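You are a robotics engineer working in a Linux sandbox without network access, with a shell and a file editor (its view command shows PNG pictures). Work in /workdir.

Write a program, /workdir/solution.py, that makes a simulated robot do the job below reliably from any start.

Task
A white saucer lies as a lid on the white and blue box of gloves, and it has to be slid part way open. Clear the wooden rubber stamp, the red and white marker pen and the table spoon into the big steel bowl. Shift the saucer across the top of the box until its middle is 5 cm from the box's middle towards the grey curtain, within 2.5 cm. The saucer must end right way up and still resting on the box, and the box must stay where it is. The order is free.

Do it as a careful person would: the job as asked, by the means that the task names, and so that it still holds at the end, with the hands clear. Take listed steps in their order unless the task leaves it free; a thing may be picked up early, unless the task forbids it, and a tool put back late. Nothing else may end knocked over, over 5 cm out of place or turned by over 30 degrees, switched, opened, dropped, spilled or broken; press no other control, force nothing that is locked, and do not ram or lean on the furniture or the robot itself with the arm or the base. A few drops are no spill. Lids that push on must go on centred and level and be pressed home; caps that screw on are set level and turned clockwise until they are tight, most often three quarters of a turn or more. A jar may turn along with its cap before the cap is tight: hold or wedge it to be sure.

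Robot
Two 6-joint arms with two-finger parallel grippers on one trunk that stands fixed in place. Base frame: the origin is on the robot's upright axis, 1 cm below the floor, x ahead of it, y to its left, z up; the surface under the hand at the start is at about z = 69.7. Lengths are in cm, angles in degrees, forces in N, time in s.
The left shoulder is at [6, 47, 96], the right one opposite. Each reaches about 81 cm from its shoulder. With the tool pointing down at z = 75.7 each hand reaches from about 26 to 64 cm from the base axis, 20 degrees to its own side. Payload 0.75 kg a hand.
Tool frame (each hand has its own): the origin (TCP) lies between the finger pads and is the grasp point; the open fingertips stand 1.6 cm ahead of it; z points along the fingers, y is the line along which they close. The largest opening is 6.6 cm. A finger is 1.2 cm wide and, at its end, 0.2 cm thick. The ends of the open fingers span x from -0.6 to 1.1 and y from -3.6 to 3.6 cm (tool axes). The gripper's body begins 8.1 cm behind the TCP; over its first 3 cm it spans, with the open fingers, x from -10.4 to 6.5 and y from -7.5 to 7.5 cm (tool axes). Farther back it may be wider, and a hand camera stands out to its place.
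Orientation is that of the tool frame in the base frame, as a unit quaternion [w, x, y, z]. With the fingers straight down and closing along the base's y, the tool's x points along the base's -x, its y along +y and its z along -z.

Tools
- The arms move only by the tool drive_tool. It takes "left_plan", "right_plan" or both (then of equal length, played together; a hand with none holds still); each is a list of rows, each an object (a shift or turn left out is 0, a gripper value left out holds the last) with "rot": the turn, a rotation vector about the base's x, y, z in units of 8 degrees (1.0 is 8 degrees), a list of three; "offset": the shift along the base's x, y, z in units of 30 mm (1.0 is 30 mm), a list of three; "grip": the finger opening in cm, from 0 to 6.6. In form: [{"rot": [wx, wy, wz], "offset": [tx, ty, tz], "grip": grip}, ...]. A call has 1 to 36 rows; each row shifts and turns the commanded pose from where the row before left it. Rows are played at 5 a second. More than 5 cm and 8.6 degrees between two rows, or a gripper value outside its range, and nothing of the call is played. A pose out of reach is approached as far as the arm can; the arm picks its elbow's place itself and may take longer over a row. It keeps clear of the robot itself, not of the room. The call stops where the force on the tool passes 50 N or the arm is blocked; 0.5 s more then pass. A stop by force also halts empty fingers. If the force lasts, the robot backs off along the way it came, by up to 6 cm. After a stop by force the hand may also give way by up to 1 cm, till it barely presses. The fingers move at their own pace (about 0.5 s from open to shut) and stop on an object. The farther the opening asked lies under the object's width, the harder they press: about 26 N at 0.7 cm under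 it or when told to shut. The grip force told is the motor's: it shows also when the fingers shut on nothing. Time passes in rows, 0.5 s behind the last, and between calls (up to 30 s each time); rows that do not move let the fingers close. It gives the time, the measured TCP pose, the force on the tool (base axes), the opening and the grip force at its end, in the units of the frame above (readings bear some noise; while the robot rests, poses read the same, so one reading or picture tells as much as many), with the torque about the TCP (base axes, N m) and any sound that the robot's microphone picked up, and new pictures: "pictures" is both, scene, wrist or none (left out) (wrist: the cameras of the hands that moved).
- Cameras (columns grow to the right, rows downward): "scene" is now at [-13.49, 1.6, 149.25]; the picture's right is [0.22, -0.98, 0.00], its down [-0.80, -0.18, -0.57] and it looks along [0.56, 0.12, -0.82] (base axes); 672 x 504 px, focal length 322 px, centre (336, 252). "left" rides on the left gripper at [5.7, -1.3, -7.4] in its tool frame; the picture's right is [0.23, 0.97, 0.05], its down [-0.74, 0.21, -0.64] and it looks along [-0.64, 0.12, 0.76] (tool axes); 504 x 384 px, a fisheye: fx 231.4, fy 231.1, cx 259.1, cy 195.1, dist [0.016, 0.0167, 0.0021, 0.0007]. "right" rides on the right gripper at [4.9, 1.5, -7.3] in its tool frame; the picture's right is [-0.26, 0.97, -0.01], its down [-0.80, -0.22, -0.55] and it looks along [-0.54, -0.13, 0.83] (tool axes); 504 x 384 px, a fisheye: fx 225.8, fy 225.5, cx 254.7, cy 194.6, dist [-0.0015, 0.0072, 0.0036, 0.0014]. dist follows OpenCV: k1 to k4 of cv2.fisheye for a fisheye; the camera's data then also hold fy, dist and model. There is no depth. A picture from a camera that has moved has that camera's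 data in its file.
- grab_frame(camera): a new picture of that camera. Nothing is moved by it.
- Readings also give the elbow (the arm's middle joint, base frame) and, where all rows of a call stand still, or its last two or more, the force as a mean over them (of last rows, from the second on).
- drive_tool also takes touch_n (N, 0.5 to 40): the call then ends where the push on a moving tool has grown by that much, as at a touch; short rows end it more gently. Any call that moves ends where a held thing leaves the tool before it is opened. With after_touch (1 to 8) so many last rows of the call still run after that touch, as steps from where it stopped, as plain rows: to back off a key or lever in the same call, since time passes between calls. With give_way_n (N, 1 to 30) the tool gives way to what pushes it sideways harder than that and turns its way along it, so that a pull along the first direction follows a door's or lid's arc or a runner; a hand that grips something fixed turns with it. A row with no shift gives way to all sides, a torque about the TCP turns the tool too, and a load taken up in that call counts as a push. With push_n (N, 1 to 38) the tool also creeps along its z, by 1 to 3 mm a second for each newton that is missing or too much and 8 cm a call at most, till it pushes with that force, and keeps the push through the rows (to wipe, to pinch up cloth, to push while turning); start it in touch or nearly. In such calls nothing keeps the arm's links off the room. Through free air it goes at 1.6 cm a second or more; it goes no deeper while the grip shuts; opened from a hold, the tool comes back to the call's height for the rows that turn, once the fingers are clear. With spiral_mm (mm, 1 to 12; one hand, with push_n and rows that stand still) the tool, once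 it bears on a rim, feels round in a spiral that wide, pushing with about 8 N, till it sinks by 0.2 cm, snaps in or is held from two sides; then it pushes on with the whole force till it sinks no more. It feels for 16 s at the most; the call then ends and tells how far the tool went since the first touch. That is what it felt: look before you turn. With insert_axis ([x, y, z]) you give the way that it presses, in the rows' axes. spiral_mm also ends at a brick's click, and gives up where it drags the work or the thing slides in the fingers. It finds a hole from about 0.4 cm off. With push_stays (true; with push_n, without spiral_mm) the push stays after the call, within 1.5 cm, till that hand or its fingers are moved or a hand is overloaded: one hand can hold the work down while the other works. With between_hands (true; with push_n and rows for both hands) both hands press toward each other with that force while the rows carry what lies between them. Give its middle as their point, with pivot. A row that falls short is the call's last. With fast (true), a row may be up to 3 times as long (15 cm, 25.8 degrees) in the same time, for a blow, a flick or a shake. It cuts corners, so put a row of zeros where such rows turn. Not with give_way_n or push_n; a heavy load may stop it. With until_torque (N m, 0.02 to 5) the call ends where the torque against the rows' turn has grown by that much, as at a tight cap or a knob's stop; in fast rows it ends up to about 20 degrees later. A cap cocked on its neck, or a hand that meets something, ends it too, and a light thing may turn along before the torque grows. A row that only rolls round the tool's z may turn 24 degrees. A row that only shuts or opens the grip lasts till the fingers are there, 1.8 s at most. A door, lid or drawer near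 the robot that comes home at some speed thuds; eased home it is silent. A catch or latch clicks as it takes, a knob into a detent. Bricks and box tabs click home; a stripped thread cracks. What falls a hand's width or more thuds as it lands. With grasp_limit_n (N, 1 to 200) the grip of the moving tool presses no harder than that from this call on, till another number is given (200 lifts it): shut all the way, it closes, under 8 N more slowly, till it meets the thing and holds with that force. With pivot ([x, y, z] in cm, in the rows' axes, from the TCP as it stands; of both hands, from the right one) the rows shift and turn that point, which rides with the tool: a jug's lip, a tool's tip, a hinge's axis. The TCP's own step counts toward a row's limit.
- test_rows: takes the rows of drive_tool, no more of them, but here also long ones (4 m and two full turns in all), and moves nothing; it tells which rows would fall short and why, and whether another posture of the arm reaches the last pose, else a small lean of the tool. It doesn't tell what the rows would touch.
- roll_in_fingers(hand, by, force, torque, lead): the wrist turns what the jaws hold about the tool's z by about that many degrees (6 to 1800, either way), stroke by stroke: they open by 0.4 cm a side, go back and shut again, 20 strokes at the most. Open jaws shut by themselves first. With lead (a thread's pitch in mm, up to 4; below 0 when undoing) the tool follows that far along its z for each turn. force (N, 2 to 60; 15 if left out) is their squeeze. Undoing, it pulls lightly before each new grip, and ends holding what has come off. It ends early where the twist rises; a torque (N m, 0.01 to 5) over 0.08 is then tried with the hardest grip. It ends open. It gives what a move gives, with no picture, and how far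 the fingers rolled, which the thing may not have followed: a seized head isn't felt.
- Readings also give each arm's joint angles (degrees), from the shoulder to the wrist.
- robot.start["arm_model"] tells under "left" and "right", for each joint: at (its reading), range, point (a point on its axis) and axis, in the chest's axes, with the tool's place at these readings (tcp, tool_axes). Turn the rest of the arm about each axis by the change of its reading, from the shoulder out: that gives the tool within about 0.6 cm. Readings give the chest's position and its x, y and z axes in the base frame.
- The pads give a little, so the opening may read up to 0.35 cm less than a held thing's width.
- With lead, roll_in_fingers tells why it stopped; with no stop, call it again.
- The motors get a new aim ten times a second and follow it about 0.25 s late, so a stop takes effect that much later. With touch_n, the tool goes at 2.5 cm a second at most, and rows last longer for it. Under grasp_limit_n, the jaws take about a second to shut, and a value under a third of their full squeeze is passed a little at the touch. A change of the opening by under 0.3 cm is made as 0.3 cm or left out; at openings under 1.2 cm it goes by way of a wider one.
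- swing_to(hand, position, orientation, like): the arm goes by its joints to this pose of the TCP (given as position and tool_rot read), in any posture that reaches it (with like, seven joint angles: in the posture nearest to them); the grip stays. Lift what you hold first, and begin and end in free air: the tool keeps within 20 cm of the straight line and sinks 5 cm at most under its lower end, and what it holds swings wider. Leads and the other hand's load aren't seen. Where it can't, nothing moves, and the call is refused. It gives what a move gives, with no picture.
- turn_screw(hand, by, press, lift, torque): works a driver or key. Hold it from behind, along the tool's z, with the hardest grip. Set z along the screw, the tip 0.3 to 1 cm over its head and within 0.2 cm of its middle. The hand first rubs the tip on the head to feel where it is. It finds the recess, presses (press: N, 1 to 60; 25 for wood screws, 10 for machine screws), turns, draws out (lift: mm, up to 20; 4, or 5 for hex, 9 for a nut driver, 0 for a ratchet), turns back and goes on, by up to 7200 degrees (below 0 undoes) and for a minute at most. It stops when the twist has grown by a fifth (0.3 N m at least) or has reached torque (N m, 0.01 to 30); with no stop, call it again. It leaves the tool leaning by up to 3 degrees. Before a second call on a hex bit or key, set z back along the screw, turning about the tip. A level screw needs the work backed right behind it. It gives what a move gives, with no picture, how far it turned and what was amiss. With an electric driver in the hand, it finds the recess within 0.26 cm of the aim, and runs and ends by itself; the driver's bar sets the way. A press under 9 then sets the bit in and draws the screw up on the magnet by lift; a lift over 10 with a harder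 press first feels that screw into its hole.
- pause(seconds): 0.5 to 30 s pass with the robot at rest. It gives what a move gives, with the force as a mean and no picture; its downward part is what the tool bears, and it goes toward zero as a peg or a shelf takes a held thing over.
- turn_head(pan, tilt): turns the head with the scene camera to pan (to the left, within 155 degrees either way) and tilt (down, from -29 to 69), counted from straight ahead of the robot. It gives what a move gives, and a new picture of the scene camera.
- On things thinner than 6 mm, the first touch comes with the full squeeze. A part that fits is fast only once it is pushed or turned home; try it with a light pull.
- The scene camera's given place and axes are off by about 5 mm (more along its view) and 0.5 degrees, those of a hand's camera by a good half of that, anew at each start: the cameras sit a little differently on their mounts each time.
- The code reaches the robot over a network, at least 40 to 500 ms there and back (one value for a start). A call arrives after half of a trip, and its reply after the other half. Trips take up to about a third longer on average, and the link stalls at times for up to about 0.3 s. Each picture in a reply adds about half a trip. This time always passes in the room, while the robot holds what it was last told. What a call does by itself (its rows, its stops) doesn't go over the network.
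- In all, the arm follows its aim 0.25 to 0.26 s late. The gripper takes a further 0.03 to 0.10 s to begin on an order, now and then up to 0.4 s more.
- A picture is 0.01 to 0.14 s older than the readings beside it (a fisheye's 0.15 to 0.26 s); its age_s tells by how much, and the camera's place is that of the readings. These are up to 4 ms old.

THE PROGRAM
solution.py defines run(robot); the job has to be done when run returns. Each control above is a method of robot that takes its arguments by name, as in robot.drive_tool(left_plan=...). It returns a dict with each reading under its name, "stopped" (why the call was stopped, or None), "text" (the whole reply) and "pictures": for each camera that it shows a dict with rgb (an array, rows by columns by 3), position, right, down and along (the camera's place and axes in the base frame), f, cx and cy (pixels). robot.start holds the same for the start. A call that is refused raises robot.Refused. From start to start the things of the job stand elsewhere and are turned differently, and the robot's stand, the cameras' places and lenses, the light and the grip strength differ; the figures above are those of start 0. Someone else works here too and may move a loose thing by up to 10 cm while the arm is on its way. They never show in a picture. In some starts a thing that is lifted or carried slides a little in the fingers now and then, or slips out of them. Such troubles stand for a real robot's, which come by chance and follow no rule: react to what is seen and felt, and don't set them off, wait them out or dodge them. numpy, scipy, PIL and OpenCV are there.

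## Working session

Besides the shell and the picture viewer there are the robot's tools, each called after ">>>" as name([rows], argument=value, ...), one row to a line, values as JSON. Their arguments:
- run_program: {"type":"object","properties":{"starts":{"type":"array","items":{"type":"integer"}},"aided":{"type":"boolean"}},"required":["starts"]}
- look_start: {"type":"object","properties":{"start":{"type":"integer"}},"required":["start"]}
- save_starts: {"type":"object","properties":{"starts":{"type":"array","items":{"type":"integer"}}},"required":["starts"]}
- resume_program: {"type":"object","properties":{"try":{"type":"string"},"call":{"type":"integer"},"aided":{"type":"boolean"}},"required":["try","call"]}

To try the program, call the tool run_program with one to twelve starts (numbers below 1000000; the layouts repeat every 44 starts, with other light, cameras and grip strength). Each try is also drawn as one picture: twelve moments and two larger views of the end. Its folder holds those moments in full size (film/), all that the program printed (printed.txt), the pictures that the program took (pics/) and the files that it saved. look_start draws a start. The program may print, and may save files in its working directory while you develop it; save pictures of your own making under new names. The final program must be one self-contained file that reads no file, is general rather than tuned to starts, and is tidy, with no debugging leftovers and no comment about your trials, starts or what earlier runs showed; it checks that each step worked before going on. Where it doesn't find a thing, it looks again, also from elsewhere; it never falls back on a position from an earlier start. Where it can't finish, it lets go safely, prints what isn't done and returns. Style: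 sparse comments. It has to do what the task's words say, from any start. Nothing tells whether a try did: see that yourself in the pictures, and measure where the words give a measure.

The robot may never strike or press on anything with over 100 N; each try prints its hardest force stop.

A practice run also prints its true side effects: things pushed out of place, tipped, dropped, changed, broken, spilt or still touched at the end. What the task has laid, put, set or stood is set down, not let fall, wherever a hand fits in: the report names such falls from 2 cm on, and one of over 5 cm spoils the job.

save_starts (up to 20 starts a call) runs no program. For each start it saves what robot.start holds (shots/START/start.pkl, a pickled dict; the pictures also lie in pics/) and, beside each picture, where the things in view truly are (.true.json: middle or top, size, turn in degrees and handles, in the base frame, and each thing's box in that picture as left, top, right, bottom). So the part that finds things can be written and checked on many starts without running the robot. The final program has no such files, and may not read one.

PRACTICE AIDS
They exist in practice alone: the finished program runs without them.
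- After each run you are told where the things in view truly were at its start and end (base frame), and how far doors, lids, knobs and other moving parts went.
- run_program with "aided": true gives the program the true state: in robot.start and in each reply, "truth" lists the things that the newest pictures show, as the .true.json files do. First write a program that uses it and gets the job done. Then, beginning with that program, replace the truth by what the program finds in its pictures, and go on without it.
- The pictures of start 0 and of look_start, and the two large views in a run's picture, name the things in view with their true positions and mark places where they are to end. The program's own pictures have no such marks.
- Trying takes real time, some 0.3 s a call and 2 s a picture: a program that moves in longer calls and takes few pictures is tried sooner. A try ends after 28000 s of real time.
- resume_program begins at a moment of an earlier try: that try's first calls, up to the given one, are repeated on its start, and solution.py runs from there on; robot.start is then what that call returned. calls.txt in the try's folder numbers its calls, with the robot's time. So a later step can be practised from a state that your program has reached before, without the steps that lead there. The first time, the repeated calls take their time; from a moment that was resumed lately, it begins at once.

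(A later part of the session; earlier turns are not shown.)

>>> run_program(starts=[88,91,93,97,98,100,101,103,105,107], aided=true)

```text
start 88: the program ran to its end; ended at 437 s after 233 calls; force stops 0; side effects: none; picture: runs/017_start88/film.png
truly, at the start (base frame, cm): rubber stamp middle [37.7, -10.2, 80.3], turned 1.0 degrees; mixing bowl top [40.8, 14.9, 70.1], turned -9.0 degrees; marker pen middle [45.8, -9.3, 76.8], turned 91.0 degrees; spoon middle [29.5, -10.0, 76.8], turned -83.0 degrees; saucer middle [37.7, -9.3, 76.8], turned 1.0 degrees; box of nitrile gloves middle [37.7, -9.3, 72.8], turned 1.0 degrees; mixed cracker bag middle [46.3, -26.7, 87.7], turned -109.0 degrees; mixed cracker bag middle [50.4, -26.7, 88.2], turned -171.0 degrees; mixed cracker bag middle [50.3, -32.2, 87.8], turned -93.0 degrees; mixed cracker bag middle [44.6, -33.1, 85.5], turned -76.0 degrees; mixed cracker bag middle [50.3, -35.4, 88.6], turned 155.0 degrees; mixed cracker bag middle [52.9, -22.4, 85.6], turned -166.0 degrees; mixed cracker bag middle [45.6, -27.3, 82.2], turned -122.0 degrees; mixed cracker bag middle [47.3, -29.6, 83.0], turned -78.0 degrees; mixed cracker bag middle [58.4, -28.4, 90.0], turned 1.0 degrees; mixed cracker bag middle [56.2, -26.2, 86.0], turned 18.0 degrees
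truly, at the end (base frame, cm): rubber stamp middle [46.5, 16.5, 73.9], turned 126.0 degrees; mixing bowl top [44.3, 17.1, 70.2], turned -8.0 degrees; marker pen middle [44.3, 15.9, 72.1], turned -51.0 degrees; spoon middle [42.4, 16.5, 74.5], turned 27.0 degrees; saucer middle [42.1, -8.9, 76.8], turned 2.0 degrees; box of nitrile gloves middle [37.7, -9.4, 72.8], turned 1.0 degrees; mixed cracker bag middle [44.6, -33.1, 85.5], turned -76.0 degrees; mixed cracker bag middle [50.3, -35.4, 88.6], turned 155.0 degrees; mixed cracker bag middle [50.3, -32.2, 87.8], turned -93.0 degrees; mixed cracker bag middle [46.3, -26.7, 87.7], turned -109.0 degrees; mixed cracker bag middle [49.0, -38.8, 84.3], turned -40.0 degrees; mixed cracker bag middle [50.4, -26.7, 88.2], turned -171.0 degrees; mixed cracker bag middle [47.3, -29.6, 83.0], turned -78.0 degrees; mixed cracker bag middle [55.2, -39.8, 86.8], turned 61.0 degrees; mixed cracker bag middle [55.0, -34.2, 87.5], turned 4.0 degrees; mixed cracker bag middle [45.6, -27.3, 82.2], turned -122.0 degrees
truly, parts that move: sealer timer dial turns from -120 (shut) to 120 (open) degrees: -85.7 at the start, -85.7 to -85.7 on the way, -85.7 at the end; sealer arm turns from -22 (shut) to 0 (open) degrees: -22 at the start, -22 to -22 on the way, -22 at the end

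start 91: the program ran to its end; ended at 481 s after 264 calls; force stops 0; side effects: none; picture: runs/017_start91/film.png
truly, at the start (base frame, cm): rubber stamp middle [51.3, -13.7, 80.0], turned -1.0 degrees; mixing bowl top [42.7, 11.9, 69.5], turned -20.0 degrees; marker pen middle [59.6, -13.1, 76.4], turned 89.0 degrees; spoon middle [42.7, -14.0, 76.3], turned -80.0 degrees; saucer middle [51.3, -12.9, 76.4], turned -1.0 degrees; box of nitrile gloves middle [51.3, -12.9, 72.3], turned -1.0 degrees; mixed cracker bag middle [47.6, -30.7, 87.4], turned -111.0 degrees; mixed cracker bag middle [51.8, -31.0, 88.0], turned -173.0 degrees; mixed cracker bag middle [45.6, -37.2, 85.2], turned -78.0 degrees; steel mixing bowl middle [42.7, 11.9, 75.2], turned -20.0 degrees; mixed cracker bag middle [51.4, -36.5, 87.5], turned -96.0 degrees; mixed cracker bag middle [46.8, -31.4, 81.9], turned -124.0 degrees; mixed cracker bag middle [54.4, -26.7, 85.3], turned -168.0 degrees; mixed cracker bag middle [51.4, -39.7, 88.3], turned 151.0 degrees; mixed cracker bag middle [48.5, -33.7, 82.7], turned -80.0 degrees; mixed cracker bag middle [58.5, -34.0, 90.3], turned 3.0 degrees
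truly, at the end (base frame, cm): rubber stamp middle [43.8, 12.4, 73.3], turned -77.0 degrees; mixing bowl top [42.3, 11.9, 69.5], turned -17.0 degrees; marker pen middle [41.6, 12.1, 71.6], turned 102.0 degrees; spoon middle [40.2, 11.3, 74.0], turned -26.0 degrees; saucer middle [55.9, -13.4, 76.4], turned -8.0 degrees; box of nitrile gloves middle [51.4, -12.8, 72.3], turned -2.0 degrees; mixed cracker bag middle [45.6, -37.2, 85.2], turned -78.0 degrees; mixed cracker bag middle [51.4, -39.7, 88.3], turned 151.0 degrees; mixed cracker bag middle [47.6, -30.7, 87.4], turned -111.0 degrees; mixed cracker bag middle [51.4, -36.5, 87.5], turned -96.0 degrees; mixed cracker bag middle [49.9, -43.2, 84.0], turned -41.0 degrees; mixed cracker bag middle [51.8, -31.0, 88.0], turned -173.0 degrees; mixed cracker bag middle [48.5, -33.7, 82.7], turned -80.0 degrees; mixed cracker bag middle [46.8, -31.4, 81.9], turned -124.0 degrees; mixed cracker bag middle [56.1, -38.7, 87.2], turned 2.0 degrees; mixed cracker bag middle [56.2, -44.5, 86.6], turned 60.0 degrees
truly, parts that move: sealer arm turns from -22 (shut) to 0 (open) degrees: -22 at the start, -22 to -22 on the way, -22 at the end; sealer timer dial turns from -120 (shut) to 120 (open) degrees: -85.7 at the start, -85.7 to -85.7 on the way, -85.7 at the end

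start 93: the program ran to its end; ended at 363 s after 158 calls; force stops 0; side effects: none; picture: runs/017_start93/film.png
truly, at the start (base frame, cm): rubber stamp middle [33.0, -10.5, 81.4], turned -2.0 degrees; mixing bowl top [43.2, 14.1, 70.9], turned 7.0 degrees; marker pen middle [41.3, -9.9, 77.8], turned 88.0 degrees; spoon middle [24.6, -9.1, 77.7], turned -87.0 degrees; saucer middle [33.0, -9.6, 77.8], turned -2.0 degrees; box of nitrile gloves middle [33.0, -9.6, 73.7], turned -2.0 degrees; mixed cracker bag middle [46.0, -28.7, 88.8], turned -112.0 degrees; mixed cracker bag middle [50.1, -28.9, 89.4], turned -173.0 degrees; mixed cracker bag middle [45.2, -29.3, 83.3], turned -125.0 degrees; mixed cracker bag middle [52.8, -24.6, 86.7], turned -169.0 degrees; mixed cracker bag middle [44.0, -35.2, 86.6], turned -78.0 degrees; mixed cracker bag middle [49.8, -34.6, 88.9], turned -96.0 degrees; mixed cracker bag middle [46.9, -31.7, 84.1], turned -80.0 degrees; mixed cracker bag middle [50.5, -34.0, 86.9], turned 151.0 degrees; mixed cracker bag middle [49.6, -37.7, 89.8], turned 151.0 degrees; mixed cracker bag middle [50.7, -25.3, 80.9], turned -144.0 degrees
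truly, at the end (base frame, cm): rubber stamp middle [44.9, 14.2, 74.7], turned -141.0 degrees; mixing bowl top [43.2, 14.1, 70.9], turned 7.0 degrees; marker pen middle [41.2, 12.0, 73.2], turned -74.0 degrees; spoon middle [42.4, 11.5, 75.3], turned 84.0 degrees; saucer middle [38.0, -10.2, 77.8], turned -8.0 degrees; box of nitrile gloves middle [33.0, -9.7, 73.7], turned -2.0 degrees; mixed cracker bag middle [44.0, -35.2, 86.6], turned -78.0 degrees; mixed cracker bag middle [49.6, -37.7, 89.8], turned 151.0 degrees; mixed cracker bag middle [49.8, -34.6, 88.9], turned -96.0 degrees; mixed cracker bag middle [46.0, -28.7, 88.8], turned -112.0 degrees; mixed cracker bag middle [48.2, -41.2, 85.4], turned -42.0 degrees; mixed cracker bag middle [50.1, -28.9, 89.4], turned -173.0 degrees; mixed cracker bag middle [46.9, -31.7, 84.1], turned -80.0 degrees; mixed cracker bag middle [54.5, -42.5, 88.1], turned 58.0 degrees; mixed cracker bag middle [45.2, -29.3, 83.3], turned -125.0 degrees; mixed cracker bag middle [54.4, -36.7, 88.7], turned 1.0 degrees
truly, parts that move: sealer arm turns from -22 (shut) to 0 (open) degrees: -22 at the start, -22 to -22 on the way, -22 at the end; sealer timer dial turns from -120 (shut) to 120 (open) degrees: -85.7 at the start, -85.7 to -85.7 on the way, -85.7 at the end

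start 97: the program ran to its end; ended at 429 s after 212 calls; force stops 0; side effects: none; picture: runs/017_start97/film.png
truly, at the start (base frame, cm): rubber stamp middle [33.6, -13.7, 85.6], turned 0.0 degrees; mixing bowl top [46.9, 14.9, 74.6], turned -10.0 degrees; marker pen middle [42.4, -13.0, 81.9], turned 90.0 degrees; spoon middle [24.8, -13.0, 81.8], turned -90.0 degrees; saucer middle [33.6, -13.0, 81.9], turned 0.0 degrees; box of nitrile gloves middle [33.6, -13.0, 77.6], turned 0.0 degrees; mixed cracker bag middle [52.4, -31.8, 93.6], turned -110.0 degrees; mixed cracker bag middle [56.7, -31.9, 94.2], turned -172.0 degrees; mixed cracker bag middle [51.5, -32.5, 87.7], turned -123.0 degrees; mixed cracker bag middle [50.4, -38.7, 91.3], turned -76.0 degrees; steel mixing bowl middle [46.9, 14.9, 80.6], turned -10.0 degrees; mixed cracker bag middle [59.4, -27.2, 91.4], turned -167.0 degrees; mixed cracker bag middle [53.4, -34.9, 88.6], turned -79.0 degrees; mixed cracker bag middle [56.7, -37.9, 93.8], turned -96.0 degrees; mixed cracker bag middle [56.6, -41.3, 94.6], turned 152.0 degrees; mixed cracker bag middle [57.2, -28.0, 85.2], turned -142.0 degrees
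truly, at the end (base frame, cm): rubber stamp middle [48.7, 15.2, 78.6], turned -24.0 degrees; mixing bowl top [46.9, 14.9, 74.6], turned -10.0 degrees; marker pen middle [46.1, 16.6, 77.1], turned 30.0 degrees; spoon middle [46.9, 17.7, 79.1], turned -90.0 degrees; saucer middle [37.7, -12.4, 81.9], turned 1.0 degrees; box of nitrile gloves middle [33.3, -13.0, 77.6], turned 1.0 degrees; mixed cracker bag middle [50.4, -38.7, 91.3], turned -76.0 degrees; mixed cracker bag middle [52.4, -31.8, 93.6], turned -110.0 degrees; mixed cracker bag middle [56.6, -41.3, 94.6], turned 152.0 degrees; mixed cracker bag middle [56.7, -37.9, 93.8], turned -96.0 degrees; mixed cracker bag middle [53.4, -34.9, 88.6], turned -79.0 degrees; mixed cracker bag middle [51.5, -32.5, 87.7], turned -123.0 degrees; mixed cracker bag middle [55.1, -45.0, 90.0], turned -40.0 degrees; mixed cracker bag middle [56.7, -31.9, 94.2], turned -172.0 degrees; mixed cracker bag middle [51.6, -40.1, 84.5], turned -83.0 degrees; mixed cracker bag middle [55.8, -36.6, 86.6], turned 177.0 degrees
truly, parts that move: sealer timer dial turns from -120 (shut) to 120 (open) degrees: -85.7 at the start, -85.7 to -85.7 on the way, -85.7 at the end; sealer arm turns from -22 (shut) to 0 (open) degrees: -22 at the start, -22 to -22 on the way, -22 at the end

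start 98: the program ran to its end; ended at 337 s after 188 calls; force stops 0; side effects: none; picture: runs/017_start98/film.png
truly, at the start (base frame, cm): rubber stamp middle [43.9, -5.6, 86.8], turned 0.0 degrees; mixing bowl top [41.0, 18.9, 75.5], turned -4.0 degrees; marker pen middle [52.9, -4.5, 83.0], turned 90.0 degrees; spoon middle [34.4, -4.5, 82.9], turned -76.0 degrees; saucer middle [43.9, -4.6, 83.0], turned 0.0 degrees; box of nitrile gloves middle [43.9, -4.6, 78.5], turned 0.0 degrees; mixed cracker bag middle [45.9, -28.4, 94.9], turned -109.0 degrees; steel mixing bowl middle [41.0, 18.9, 81.6], turned -4.0 degrees; mixed cracker bag middle [50.4, -28.5, 95.5], turned -172.0 degrees; mixed cracker bag middle [45.2, -29.1, 88.9], turned -122.0 degrees; mixed cracker bag middle [53.1, -23.7, 92.6], turned -166.0 degrees; mixed cracker bag middle [44.1, -35.5, 92.5], turned -76.0 degrees; mixed cracker bag middle [47.1, -31.6, 89.8], turned -78.0 degrees; mixed cracker bag middle [50.9, -24.6, 86.3], turned -141.0 degrees; mixed cracker bag middle [50.2, -34.5, 95.0], turned -91.0 degrees; mixed cracker bag middle [51.1, -34.0, 92.8], turned 153.0 degrees
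truly, at the end (base frame, cm): rubber stamp middle [42.0, 19.6, 79.6], turned -28.0 degrees; mixing bowl top [40.3, 18.5, 75.5], turned -4.0 degrees; marker pen middle [38.7, 17.4, 77.6], turned 164.0 degrees; spoon middle [38.5, 17.7, 80.3], turned 1.0 degrees; saucer middle [48.4, -4.3, 83.0], turned 10.0 degrees; box of nitrile gloves middle [44.0, -4.6, 78.5], turned 1.0 degrees; mixed cracker bag middle [44.1, -35.5, 92.5], turned -76.0 degrees; mixed cracker bag middle [50.4, -38.0, 95.8], turned 155.0 degrees; mixed cracker bag middle [50.2, -34.5, 95.0], turned -91.0 degrees; mixed cracker bag middle [45.9, -28.4, 94.9], turned -109.0 degrees; mixed cracker bag middle [48.9, -41.9, 91.2], turned -40.0 degrees; mixed cracker bag middle [47.1, -31.6, 89.8], turned -78.0 degrees; mixed cracker bag middle [45.2, -29.1, 88.9], turned -122.0 degrees; mixed cracker bag middle [50.4, -28.5, 95.5], turned -172.0 degrees; mixed cracker bag middle [45.3, -36.9, 85.7], turned -83.0 degrees; mixed cracker bag middle [55.8, -42.9, 94.0], turned 61.0 degrees
truly, parts that move: sealer timer dial turns from -120 (shut) to 120 (open) degrees: -85.7 at the start, -85.7 to -85.7 on the way, -85.7 at the end; sealer arm turns from -22 (shut) to 0 (open) degrees: -22 at the start, -22 to -22 on the way, -22 at the end

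start 100: the program ran to its end; ended at 807 s after 396 calls; force stops 0; side effects: mixing bowl was pushed out of place; picture: runs/017_start100/film.png
truly, at the start (base frame, cm): rubber stamp middle [43.7, -16.0, 78.1], turned -4.0 degrees; mixing bowl top [33.9, 14.3, 68.1], turned -96.0 degrees; marker pen middle [51.6, -15.9, 74.8], turned 86.0 degrees; spoon middle [35.9, -14.7, 74.7], turned 86.0 degrees; saucer middle [43.8, -15.3, 74.8], turned -4.0 degrees; box of nitrile gloves middle [43.8, -15.3, 70.8], turned -4.0 degrees; mixed cracker bag middle [45.9, -30.8, 85.3], turned -114.0 degrees; steel mixing bowl middle [33.9, 14.3, 73.6], turned -96.0 degrees; mixed cracker bag middle [49.8, -31.2, 85.8], turned -175.0 degrees; mixed cracker bag middle [49.1, -36.6, 85.3], turned -96.0 degrees; mixed cracker bag middle [43.7, -36.9, 83.2], turned -81.0 degrees; mixed cracker bag middle [52.6, -27.3, 83.2], turned -171.0 degrees; mixed cracker bag middle [49.0, -39.6, 86.2], turned 150.0 degrees; mixed cracker bag middle [45.1, -31.4, 80.0], turned -127.0 degrees; mixed cracker bag middle [46.6, -33.8, 80.8], turned -83.0 degrees; mixed cracker bag middle [56.1, -34.5, 88.1], turned 2.0 degrees
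truly, at the end (base frame, cm): rubber stamp middle [38.0, 19.3, 71.8], turned -98.0 degrees; mixing bowl top [36.0, 19.6, 68.1], turned -98.0 degrees; marker pen middle [35.9, 20.4, 69.9], turned 81.0 degrees; spoon middle [33.9, 19.1, 72.4], turned -27.0 degrees; saucer middle [48.2, -15.7, 74.8], turned -4.0 degrees; box of nitrile gloves middle [43.8, -15.2, 70.8], turned -4.0 degrees; mixed cracker bag middle [49.0, -39.6, 86.2], turned 150.0 degrees; mixed cracker bag middle [43.7, -36.9, 83.2], turned -81.0 degrees; mixed cracker bag middle [49.1, -36.6, 85.3], turned -96.0 degrees; mixed cracker bag middle [45.9, -30.8, 85.3], turned -114.0 degrees; mixed cracker bag middle [47.5, -42.9, 82.0], turned -44.0 degrees; mixed cracker bag middle [49.8, -31.2, 85.8], turned -175.0 degrees; mixed cracker bag middle [46.6, -33.8, 80.8], turned -83.0 degrees; mixed cracker bag middle [53.5, -44.4, 84.5], turned 57.0 degrees; mixed cracker bag middle [53.7, -38.8, 85.1], turned 0.0 degrees; mixed cracker bag middle [56.1, -34.5, 88.1], turned 2.0 degrees
truly, parts that move: sealer timer dial turns from -120 (shut) to 120 (open) degrees: -85.7 at the start, -85.7 to -85.7 on the way, -85.7 at the end; sealer arm turns from -22 (shut) to 0 (open) degrees: -22 at the start, -22 to -22 on the way, -22 at the end

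start 101: the program ran to its end; ended at 513 s after 262 calls; force stops 0; side effects: none; picture: runs/017_start101/film.png
truly, at the start (base frame, cm): rubber stamp middle [39.1, -19.8, 80.1], turned -7.0 degrees; mixing bowl top [46.3, 5.9, 69.7], turned 5.0 degrees; marker pen middle [47.4, -19.9, 76.6], turned 83.0 degrees; spoon middle [30.3, -18.4, 76.4], turned 85.0 degrees; saucer middle [39.2, -18.9, 76.6], turned -7.0 degrees; box of nitrile gloves middle [39.2, -18.9, 72.5], turned -7.0 degrees; mixed cracker bag middle [45.7, -35.9, 87.6], turned -117.0 degrees; mixed cracker bag middle [49.8, -36.5, 88.1], turned -178.0 degrees; mixed cracker bag middle [43.2, -42.1, 85.4], turned -83.0 degrees; mixed cracker bag middle [49.1, -42.0, 87.8], turned -102.0 degrees; mixed cracker bag middle [48.6, -45.2, 88.5], turned 146.0 degrees; mixed cracker bag middle [44.9, -36.5, 82.0], turned -130.0 degrees; mixed cracker bag middle [46.3, -39.0, 82.9], turned -85.0 degrees; mixed cracker bag middle [52.9, -32.5, 85.5], turned -174.0 degrees; mixed cracker bag middle [49.7, -41.6, 85.7], turned 145.0 degrees; mixed cracker bag middle [56.3, -40.2, 90.5], turned -3.0 degrees
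truly, at the end (base frame, cm): rubber stamp middle [49.1, 10.2, 73.5], turned -89.0 degrees; mixing bowl top [48.2, 8.1, 69.7], turned 6.0 degrees; marker pen middle [46.8, 9.8, 71.7], turned 71.0 degrees; spoon middle [45.7, 6.9, 74.3], turned -1.0 degrees; saucer middle [43.9, -19.3, 76.6], turned -8.0 degrees; box of nitrile gloves middle [39.2, -18.9, 72.5], turned -7.0 degrees; mixed cracker bag middle [43.2, -42.1, 85.4], turned -83.0 degrees; mixed cracker bag middle [45.7, -35.9, 87.6], turned -117.0 degrees; mixed cracker bag middle [48.6, -45.2, 88.5], turned 146.0 degrees; mixed cracker bag middle [49.1, -42.0, 87.8], turned -102.0 degrees; mixed cracker bag middle [49.8, -36.5, 88.1], turned -178.0 degrees; mixed cracker bag middle [49.7, -41.6, 85.7], turned 145.0 degrees; mixed cracker bag middle [46.3, -39.0, 82.9], turned -85.0 degrees; mixed cracker bag middle [46.8, -48.5, 84.1], turned -47.0 degrees; mixed cracker bag middle [44.9, -36.5, 82.0], turned -130.0 degrees; mixed cracker bag middle [53.5, -44.6, 87.4], turned -3.0 degrees
truly, parts that move: sealer timer dial turns from -120 (shut) to 120 (open) degrees: -85.7 at the start, -85.7 to -85.7 on the way, -85.7 at the end; sealer arm turns from -22 (shut) to 0 (open) degrees: -22 at the start, -22 to -22 on the way, -22 at the end

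start 103: the program ran to its end; ended at 545 s after 284 calls; force stops 0; side effects: none; picture: runs/017_start103/film.png
truly, at the start (base frame, cm): rubber stamp middle [53.8, -8.3, 85.2], turned -4.0 degrees; mixing bowl top [44.6, 17.7, 74.0], turned -18.0 degrees; marker pen middle [62.7, -8.1, 81.4], turned 86.0 degrees; spoon middle [45.2, -7.4, 81.3], turned -91.0 degrees; saucer middle [53.9, -7.4, 81.4], turned -4.0 degrees; box of nitrile gloves middle [53.9, -7.4, 77.0], turned -4.0 degrees; mixed cracker bag middle [47.4, -29.3, 93.1], turned -114.0 degrees; mixed cracker bag middle [51.7, -29.7, 93.7], turned -176.0 degrees; mixed cracker bag middle [46.5, -29.9, 87.2], turned -127.0 degrees; mixed cracker bag middle [44.9, -36.0, 90.8], turned -81.0 degrees; mixed cracker bag middle [54.7, -25.2, 90.8], turned -171.0 degrees; mixed cracker bag middle [48.1, -32.5, 88.1], turned -83.0 degrees; mixed cracker bag middle [51.2, -35.6, 93.3], turned -100.0 degrees; mixed cracker bag middle [50.9, -39.0, 94.1], turned 148.0 degrees; mixed cracker bag middle [52.5, -25.9, 84.7], turned -146.0 degrees; steel mixing bowl middle [44.6, 17.7, 80.1], turned -18.0 degrees
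truly, at the end (base frame, cm): rubber stamp middle [46.6, 16.8, 78.1], turned 34.0 degrees; mixing bowl top [44.5, 17.6, 74.0], turned -16.0 degrees; marker pen middle [42.9, 20.2, 76.7], turned 5.0 degrees; spoon middle [44.5, 18.9, 78.7], turned -113.0 degrees; saucer middle [59.0, -7.7, 81.4], turned 1.0 degrees; box of nitrile gloves middle [53.9, -7.4, 77.0], turned -4.0 degrees; mixed cracker bag middle [44.9, -36.0, 90.8], turned -81.0 degrees; mixed cracker bag middle [50.9, -39.0, 94.1], turned 148.0 degrees; mixed cracker bag middle [47.4, -29.3, 93.1], turned -114.0 degrees; mixed cracker bag middle [51.2, -35.6, 93.3], turned -100.0 degrees; mixed cracker bag middle [49.2, -42.7, 89.5], turned -44.0 degrees; mixed cracker bag middle [48.1, -32.5, 88.1], turned -83.0 degrees; mixed cracker bag middle [51.9, -35.2, 91.1], turned 148.0 degrees; mixed cracker bag middle [51.7, -29.7, 93.7], turned -176.0 degrees; mixed cracker bag middle [46.5, -29.9, 87.2], turned -127.0 degrees; mixed cracker bag middle [46.0, -37.5, 84.0], turned -87.0 degrees
truly, parts that move: sealer arm turns from -22 (shut) to 0 (open) degrees: -22 at the start, -22 to -22 on the way, -22 at the end; sealer timer dial turns from -120 (shut) to 120 (open) degrees: -85.7 at the start, -85.7 to -85.7 on the way, -85.7 at the end

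start 105: the program ran to its end; ended at 988 s after 454 calls; force stops 0; side effects: none; picture: runs/017_start105/film.png
truly, at the start (base frame, cm): rubber stamp middle [32.2, -11.9, 80.1], turned 0.0 degrees; mixing bowl top [50.0, 10.0, 69.7], turned -102.0 degrees; marker pen middle [40.5, -11.1, 76.6], turned 90.0 degrees; spoon middle [23.4, -9.8, 76.4], turned -86.0 degrees; saucer middle [32.2, -11.0, 76.6], turned 0.0 degrees; box of nitrile gloves middle [32.2, -11.0, 72.5], turned 0.0 degrees; mixed cracker bag middle [51.3, -36.4, 88.6], turned 153.0 degrees; mixed cracker bag middle [51.3, -33.2, 87.7], turned -93.0 degrees; mixed cracker bag middle [58.3, -30.5, 90.7], turned 6.0 degrees; mixed cracker bag middle [45.6, -34.0, 85.4], turned -77.0 degrees; mixed cracker bag middle [47.4, -27.4, 87.6], turned -110.0 degrees; mixed cracker bag middle [56.1, -35.3, 87.5], turned 2.0 degrees; mixed cracker bag middle [51.7, -27.6, 88.2], turned -171.0 degrees; mixed cracker bag middle [52.1, -32.7, 85.8], turned 152.0 degrees; mixed cracker bag middle [56.3, -41.1, 86.9], turned 60.0 degrees; mixed cracker bag middle [50.0, -39.9, 84.2], turned -41.0 degrees
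truly, at the end (base frame, cm): rubber stamp middle [53.9, 10.8, 73.5], turned 48.0 degrees; mixing bowl top [51.5, 10.7, 69.7], turned -104.0 degrees; marker pen middle [50.4, 10.5, 71.6], turned -135.0 degrees; spoon middle [25.5, 5.9, 70.1], turned -41.0 degrees; saucer middle [36.9, -11.1, 76.6], turned 1.0 degrees; box of nitrile gloves middle [32.3, -11.1, 72.5], turned 0.0 degrees; mixed cracker bag middle [45.6, -34.0, 85.4], turned -77.0 degrees; mixed cracker bag middle [51.3, -36.4, 88.6], turned 153.0 degrees; mixed cracker bag middle [51.3, -33.2, 87.7], turned -93.0 degrees; mixed cracker bag middle [47.4, -27.4, 87.6], turned -110.0 degrees; mixed cracker bag middle [50.0, -39.9, 84.2], turned -41.0 degrees; mixed cracker bag middle [52.1, -32.7, 85.8], turned 152.0 degrees; mixed cracker bag middle [51.7, -27.6, 88.2], turned -171.0 degrees; mixed cracker bag middle [48.4, -30.5, 82.9], turned -79.0 degrees; mixed cracker bag middle [56.3, -41.1, 86.9], turned 60.0 degrees; mixed cracker bag middle [56.1, -35.3, 87.5], turned 2.0 degrees
truly, parts that move: sealer arm turns from -22 (shut) to 0 (open) degrees: -22 at the start, -22 to -22 on the way, -22 at the end; sealer timer dial turns from -120 (shut) to 120 (open) degrees: -85.7 at the start, -85.7 to -85.7 on the way, -85.7 at the end

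start 107: the program ran to its end; ended at 396 s after 227 calls; force stops 0; side effects: none; picture: runs/017_start107/film.png
truly, at the start (base frame, cm): rubber stamp middle [47.4, -6.8, 77.7], turned -4.0 degrees; mixing bowl top [42.3, 16.8, 67.7], turned -7.0 degrees; marker pen middle [55.3, -6.7, 74.3], turned 86.0 degrees; spoon middle [38.9, -6.4, 74.2], turned -96.0 degrees; saucer middle [47.4, -6.1, 74.3], turned -4.0 degrees; box of nitrile gloves middle [47.4, -6.1, 70.4], turned -4.0 degrees; mixed cracker bag middle [43.8, -23.6, 84.9], turned -114.0 degrees; mixed cracker bag middle [47.8, -24.0, 85.4], turned -175.0 degrees; steel mixing bowl middle [42.3, 16.8, 73.2], turned -7.0 degrees; mixed cracker bag middle [41.6, -29.7, 82.8], turned -81.0 degrees; mixed cracker bag middle [47.1, -29.4, 84.9], turned -96.0 degrees; mixed cracker bag middle [43.1, -24.2, 79.6], turned -127.0 degrees; mixed cracker bag middle [50.6, -20.0, 82.9], turned -171.0 degrees; mixed cracker bag middle [47.0, -32.4, 85.9], turned 150.0 degrees; mixed cracker bag middle [44.6, -26.5, 80.4], turned -82.0 degrees; mixed cracker bag middle [53.6, -24.0, 83.3], turned 13.0 degrees
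truly, at the end (base frame, cm): rubber stamp middle [44.0, 16.0, 71.3], turned -114.0 degrees; marker pen middle [41.5, 16.3, 69.5], turned 71.0 degrees; spoon middle [42.3, 17.5, 71.8], turned -157.0 degrees; saucer middle [52.3, -6.8, 74.3], turned -2.0 degrees; box of nitrile gloves middle [47.4, -6.1, 70.4], turned -4.0 degrees; mixed cracker bag middle [47.0, -32.4, 85.9], turned 150.0 degrees; mixed cracker bag middle [41.6, -29.7, 82.8], turned -81.0 degrees; mixed cracker bag middle [47.1, -29.4, 84.9], turned -96.0 degrees; mixed cracker bag middle [45.5, -35.7, 81.7], turned -44.0 degrees; mixed cracker bag middle [51.5, -37.2, 84.2], turned 56.0 degrees; mixed cracker bag middle [43.8, -23.6, 84.9], turned -114.0 degrees; mixed cracker bag middle [51.6, -31.6, 84.7], turned -1.0 degrees; mixed cracker bag middle [47.8, -24.0, 85.4], turned -175.0 degrees; mixed cracker bag middle [44.6, -26.5, 80.4], turned -82.0 degrees; mixed cracker bag middle [42.6, -31.0, 76.7], turned -87.0 degrees; mixed cracker bag middle [55.1, -31.8, 85.7], turned 139.0 degrees
truly, parts that move: sealer arm turns from -22 (shut) to 0 (open) degrees: -22 at the start, -22 to -22 on the way, -22 at the end; sealer timer dial turns from -120 (shut) to 120 (open) degrees: -85.7 at the start, -85.7 to -85.7 on the way, -85.7 at the end
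```

```bash
cd /workdir/dev; python3 ev.py '017_*' | sed 's/PRINT //g; s/plan //g' | cut -c1-220 | head -300
```

```text
== 017_start88 TRUE 1.00 69.7 | 20 stamp l  | 46 *stamp [-0.1,0.2,-0.4] t0 | 51 marker l | 81 *marker [1.3,2.1,-1.2] t98 | 86 spoon l  | 106 *spoon [0.0,0.0,0.1] t13 | 106 STOP stopped in row 5 (left hand): the held thin
== 017_start91 TRUE 1.02 69.1 | 24 stamp r  | 51 stamp l  | 89 marker r | 99 *saucer [0.2,0.0,0.4] t8 | 101 *saucer [0.3,0.0,0.4] t19 | 102 *saucer [0.2,0.0,0.3] t26 | 106 *saucer [-0.4,0.1,-0.6] t10 | 107 *saucer [-0.3,
== 017_start93 TRUE 1.02 70.5 | 21 stamp l  | 58 marker l | 89 *marker [0.5,1.1,-1.2] t25 | 94 spoon l  | 125 *spoon [-0.1,-0.9,-0.3] t29 | 130 way [4.93 -0.17] | 158 way [-0.13 0.37] | 158 way [-0.13 0.37] | 158 Done.
== 017_start97 TRUE 1.08 74.1 | 21 stamp r  | 46 stamp l  | 79 marker r | 115 marker l | 143 *marker [1.7,0.3,-1.5] t54 | 148 spoon l  | 168 *box [-0.3,-0.1,-0.1] t0 | 181 *stamp [0.4,0.7,0.0] t0 | 181 *spoon [0.6,1.6,-0
== 017_start98 TRUE 1.10 75.1 | 22 stamp l  | 53 marker r | 68 *saucer [-0.2,-0.1,0.4] t8 | 70 *saucer [-0.2,0.0,-0.5] t0 | 91 marker l | 120 *bowl [-0.6,-0.4,0.0] t0 | 121 *marker [0.5,0.5,-1.6] t39 | 126 spoon l  | 154
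== 017_start100 TRUE 0.98 67.8 | 20 stamp r  | 45 stamp l  | 80 marker r | 118 marker l | 148 *marker [3.6,-0.4,-2.4] t134 | 153 spoon r  | 191 spoon l  | 194 *spoon [4.5,3.8,0.0] t14 | 195 *spoon [2.7,2.6,0.0] t1 | 195 
== 017_start101 TRUE 1.02 69.3 | 22 stamp r  | 47 stamp l  | 81 marker r | 112 *marker [0.1,0.1,-0.7] t18 | 117 marker l | 120 *marker [-1.2,-6.0,-0.1] t161 | 121 marker: it is no longer there | 128 marker l | 146 *spoon
== 017_start103 TRUE 1.08 73.6 | 22 stamp r  | 50 stamp l  | 100 marker r | 139 marker l | 165 *bowl [-0.8,0.2,0.5] t7 | 168 *stamp [0.7,-0.4,-0.7] t0 | 168 *bowl [0.8,-0.1,-0.5] t0 | 179 spoon r  | 218 spoon l  | 256 wa
== 017_start105 TRUE 1.02 69.3 | 23 stamp l  | 49 *bowl [0.6,0.3,0.0] t0 | 52 *bowl [0.7,0.3,0.0] t0 | 61 marker r | 98 marker l | 128 *marker [0.3,-1.0,-1.2] t47 | 129 *marker [1.2,-2.9,-0.9] t113 | 133 spoon l  | 151 *
== 017_start107 TRUE 0.98 67.3 | 22 stamp r  | 53 stamp l  | 84 marker r | 96 *saucer [0.1,-0.1,0.3] t7 | 98 *saucer [0.1,0.1,0.2] t13 | 100 *saucer [-0.1,-0.1,-0.3] t7 | 102 *saucer [-0.6,-0.3,-0.2] t0 | 120 marker l | 
```

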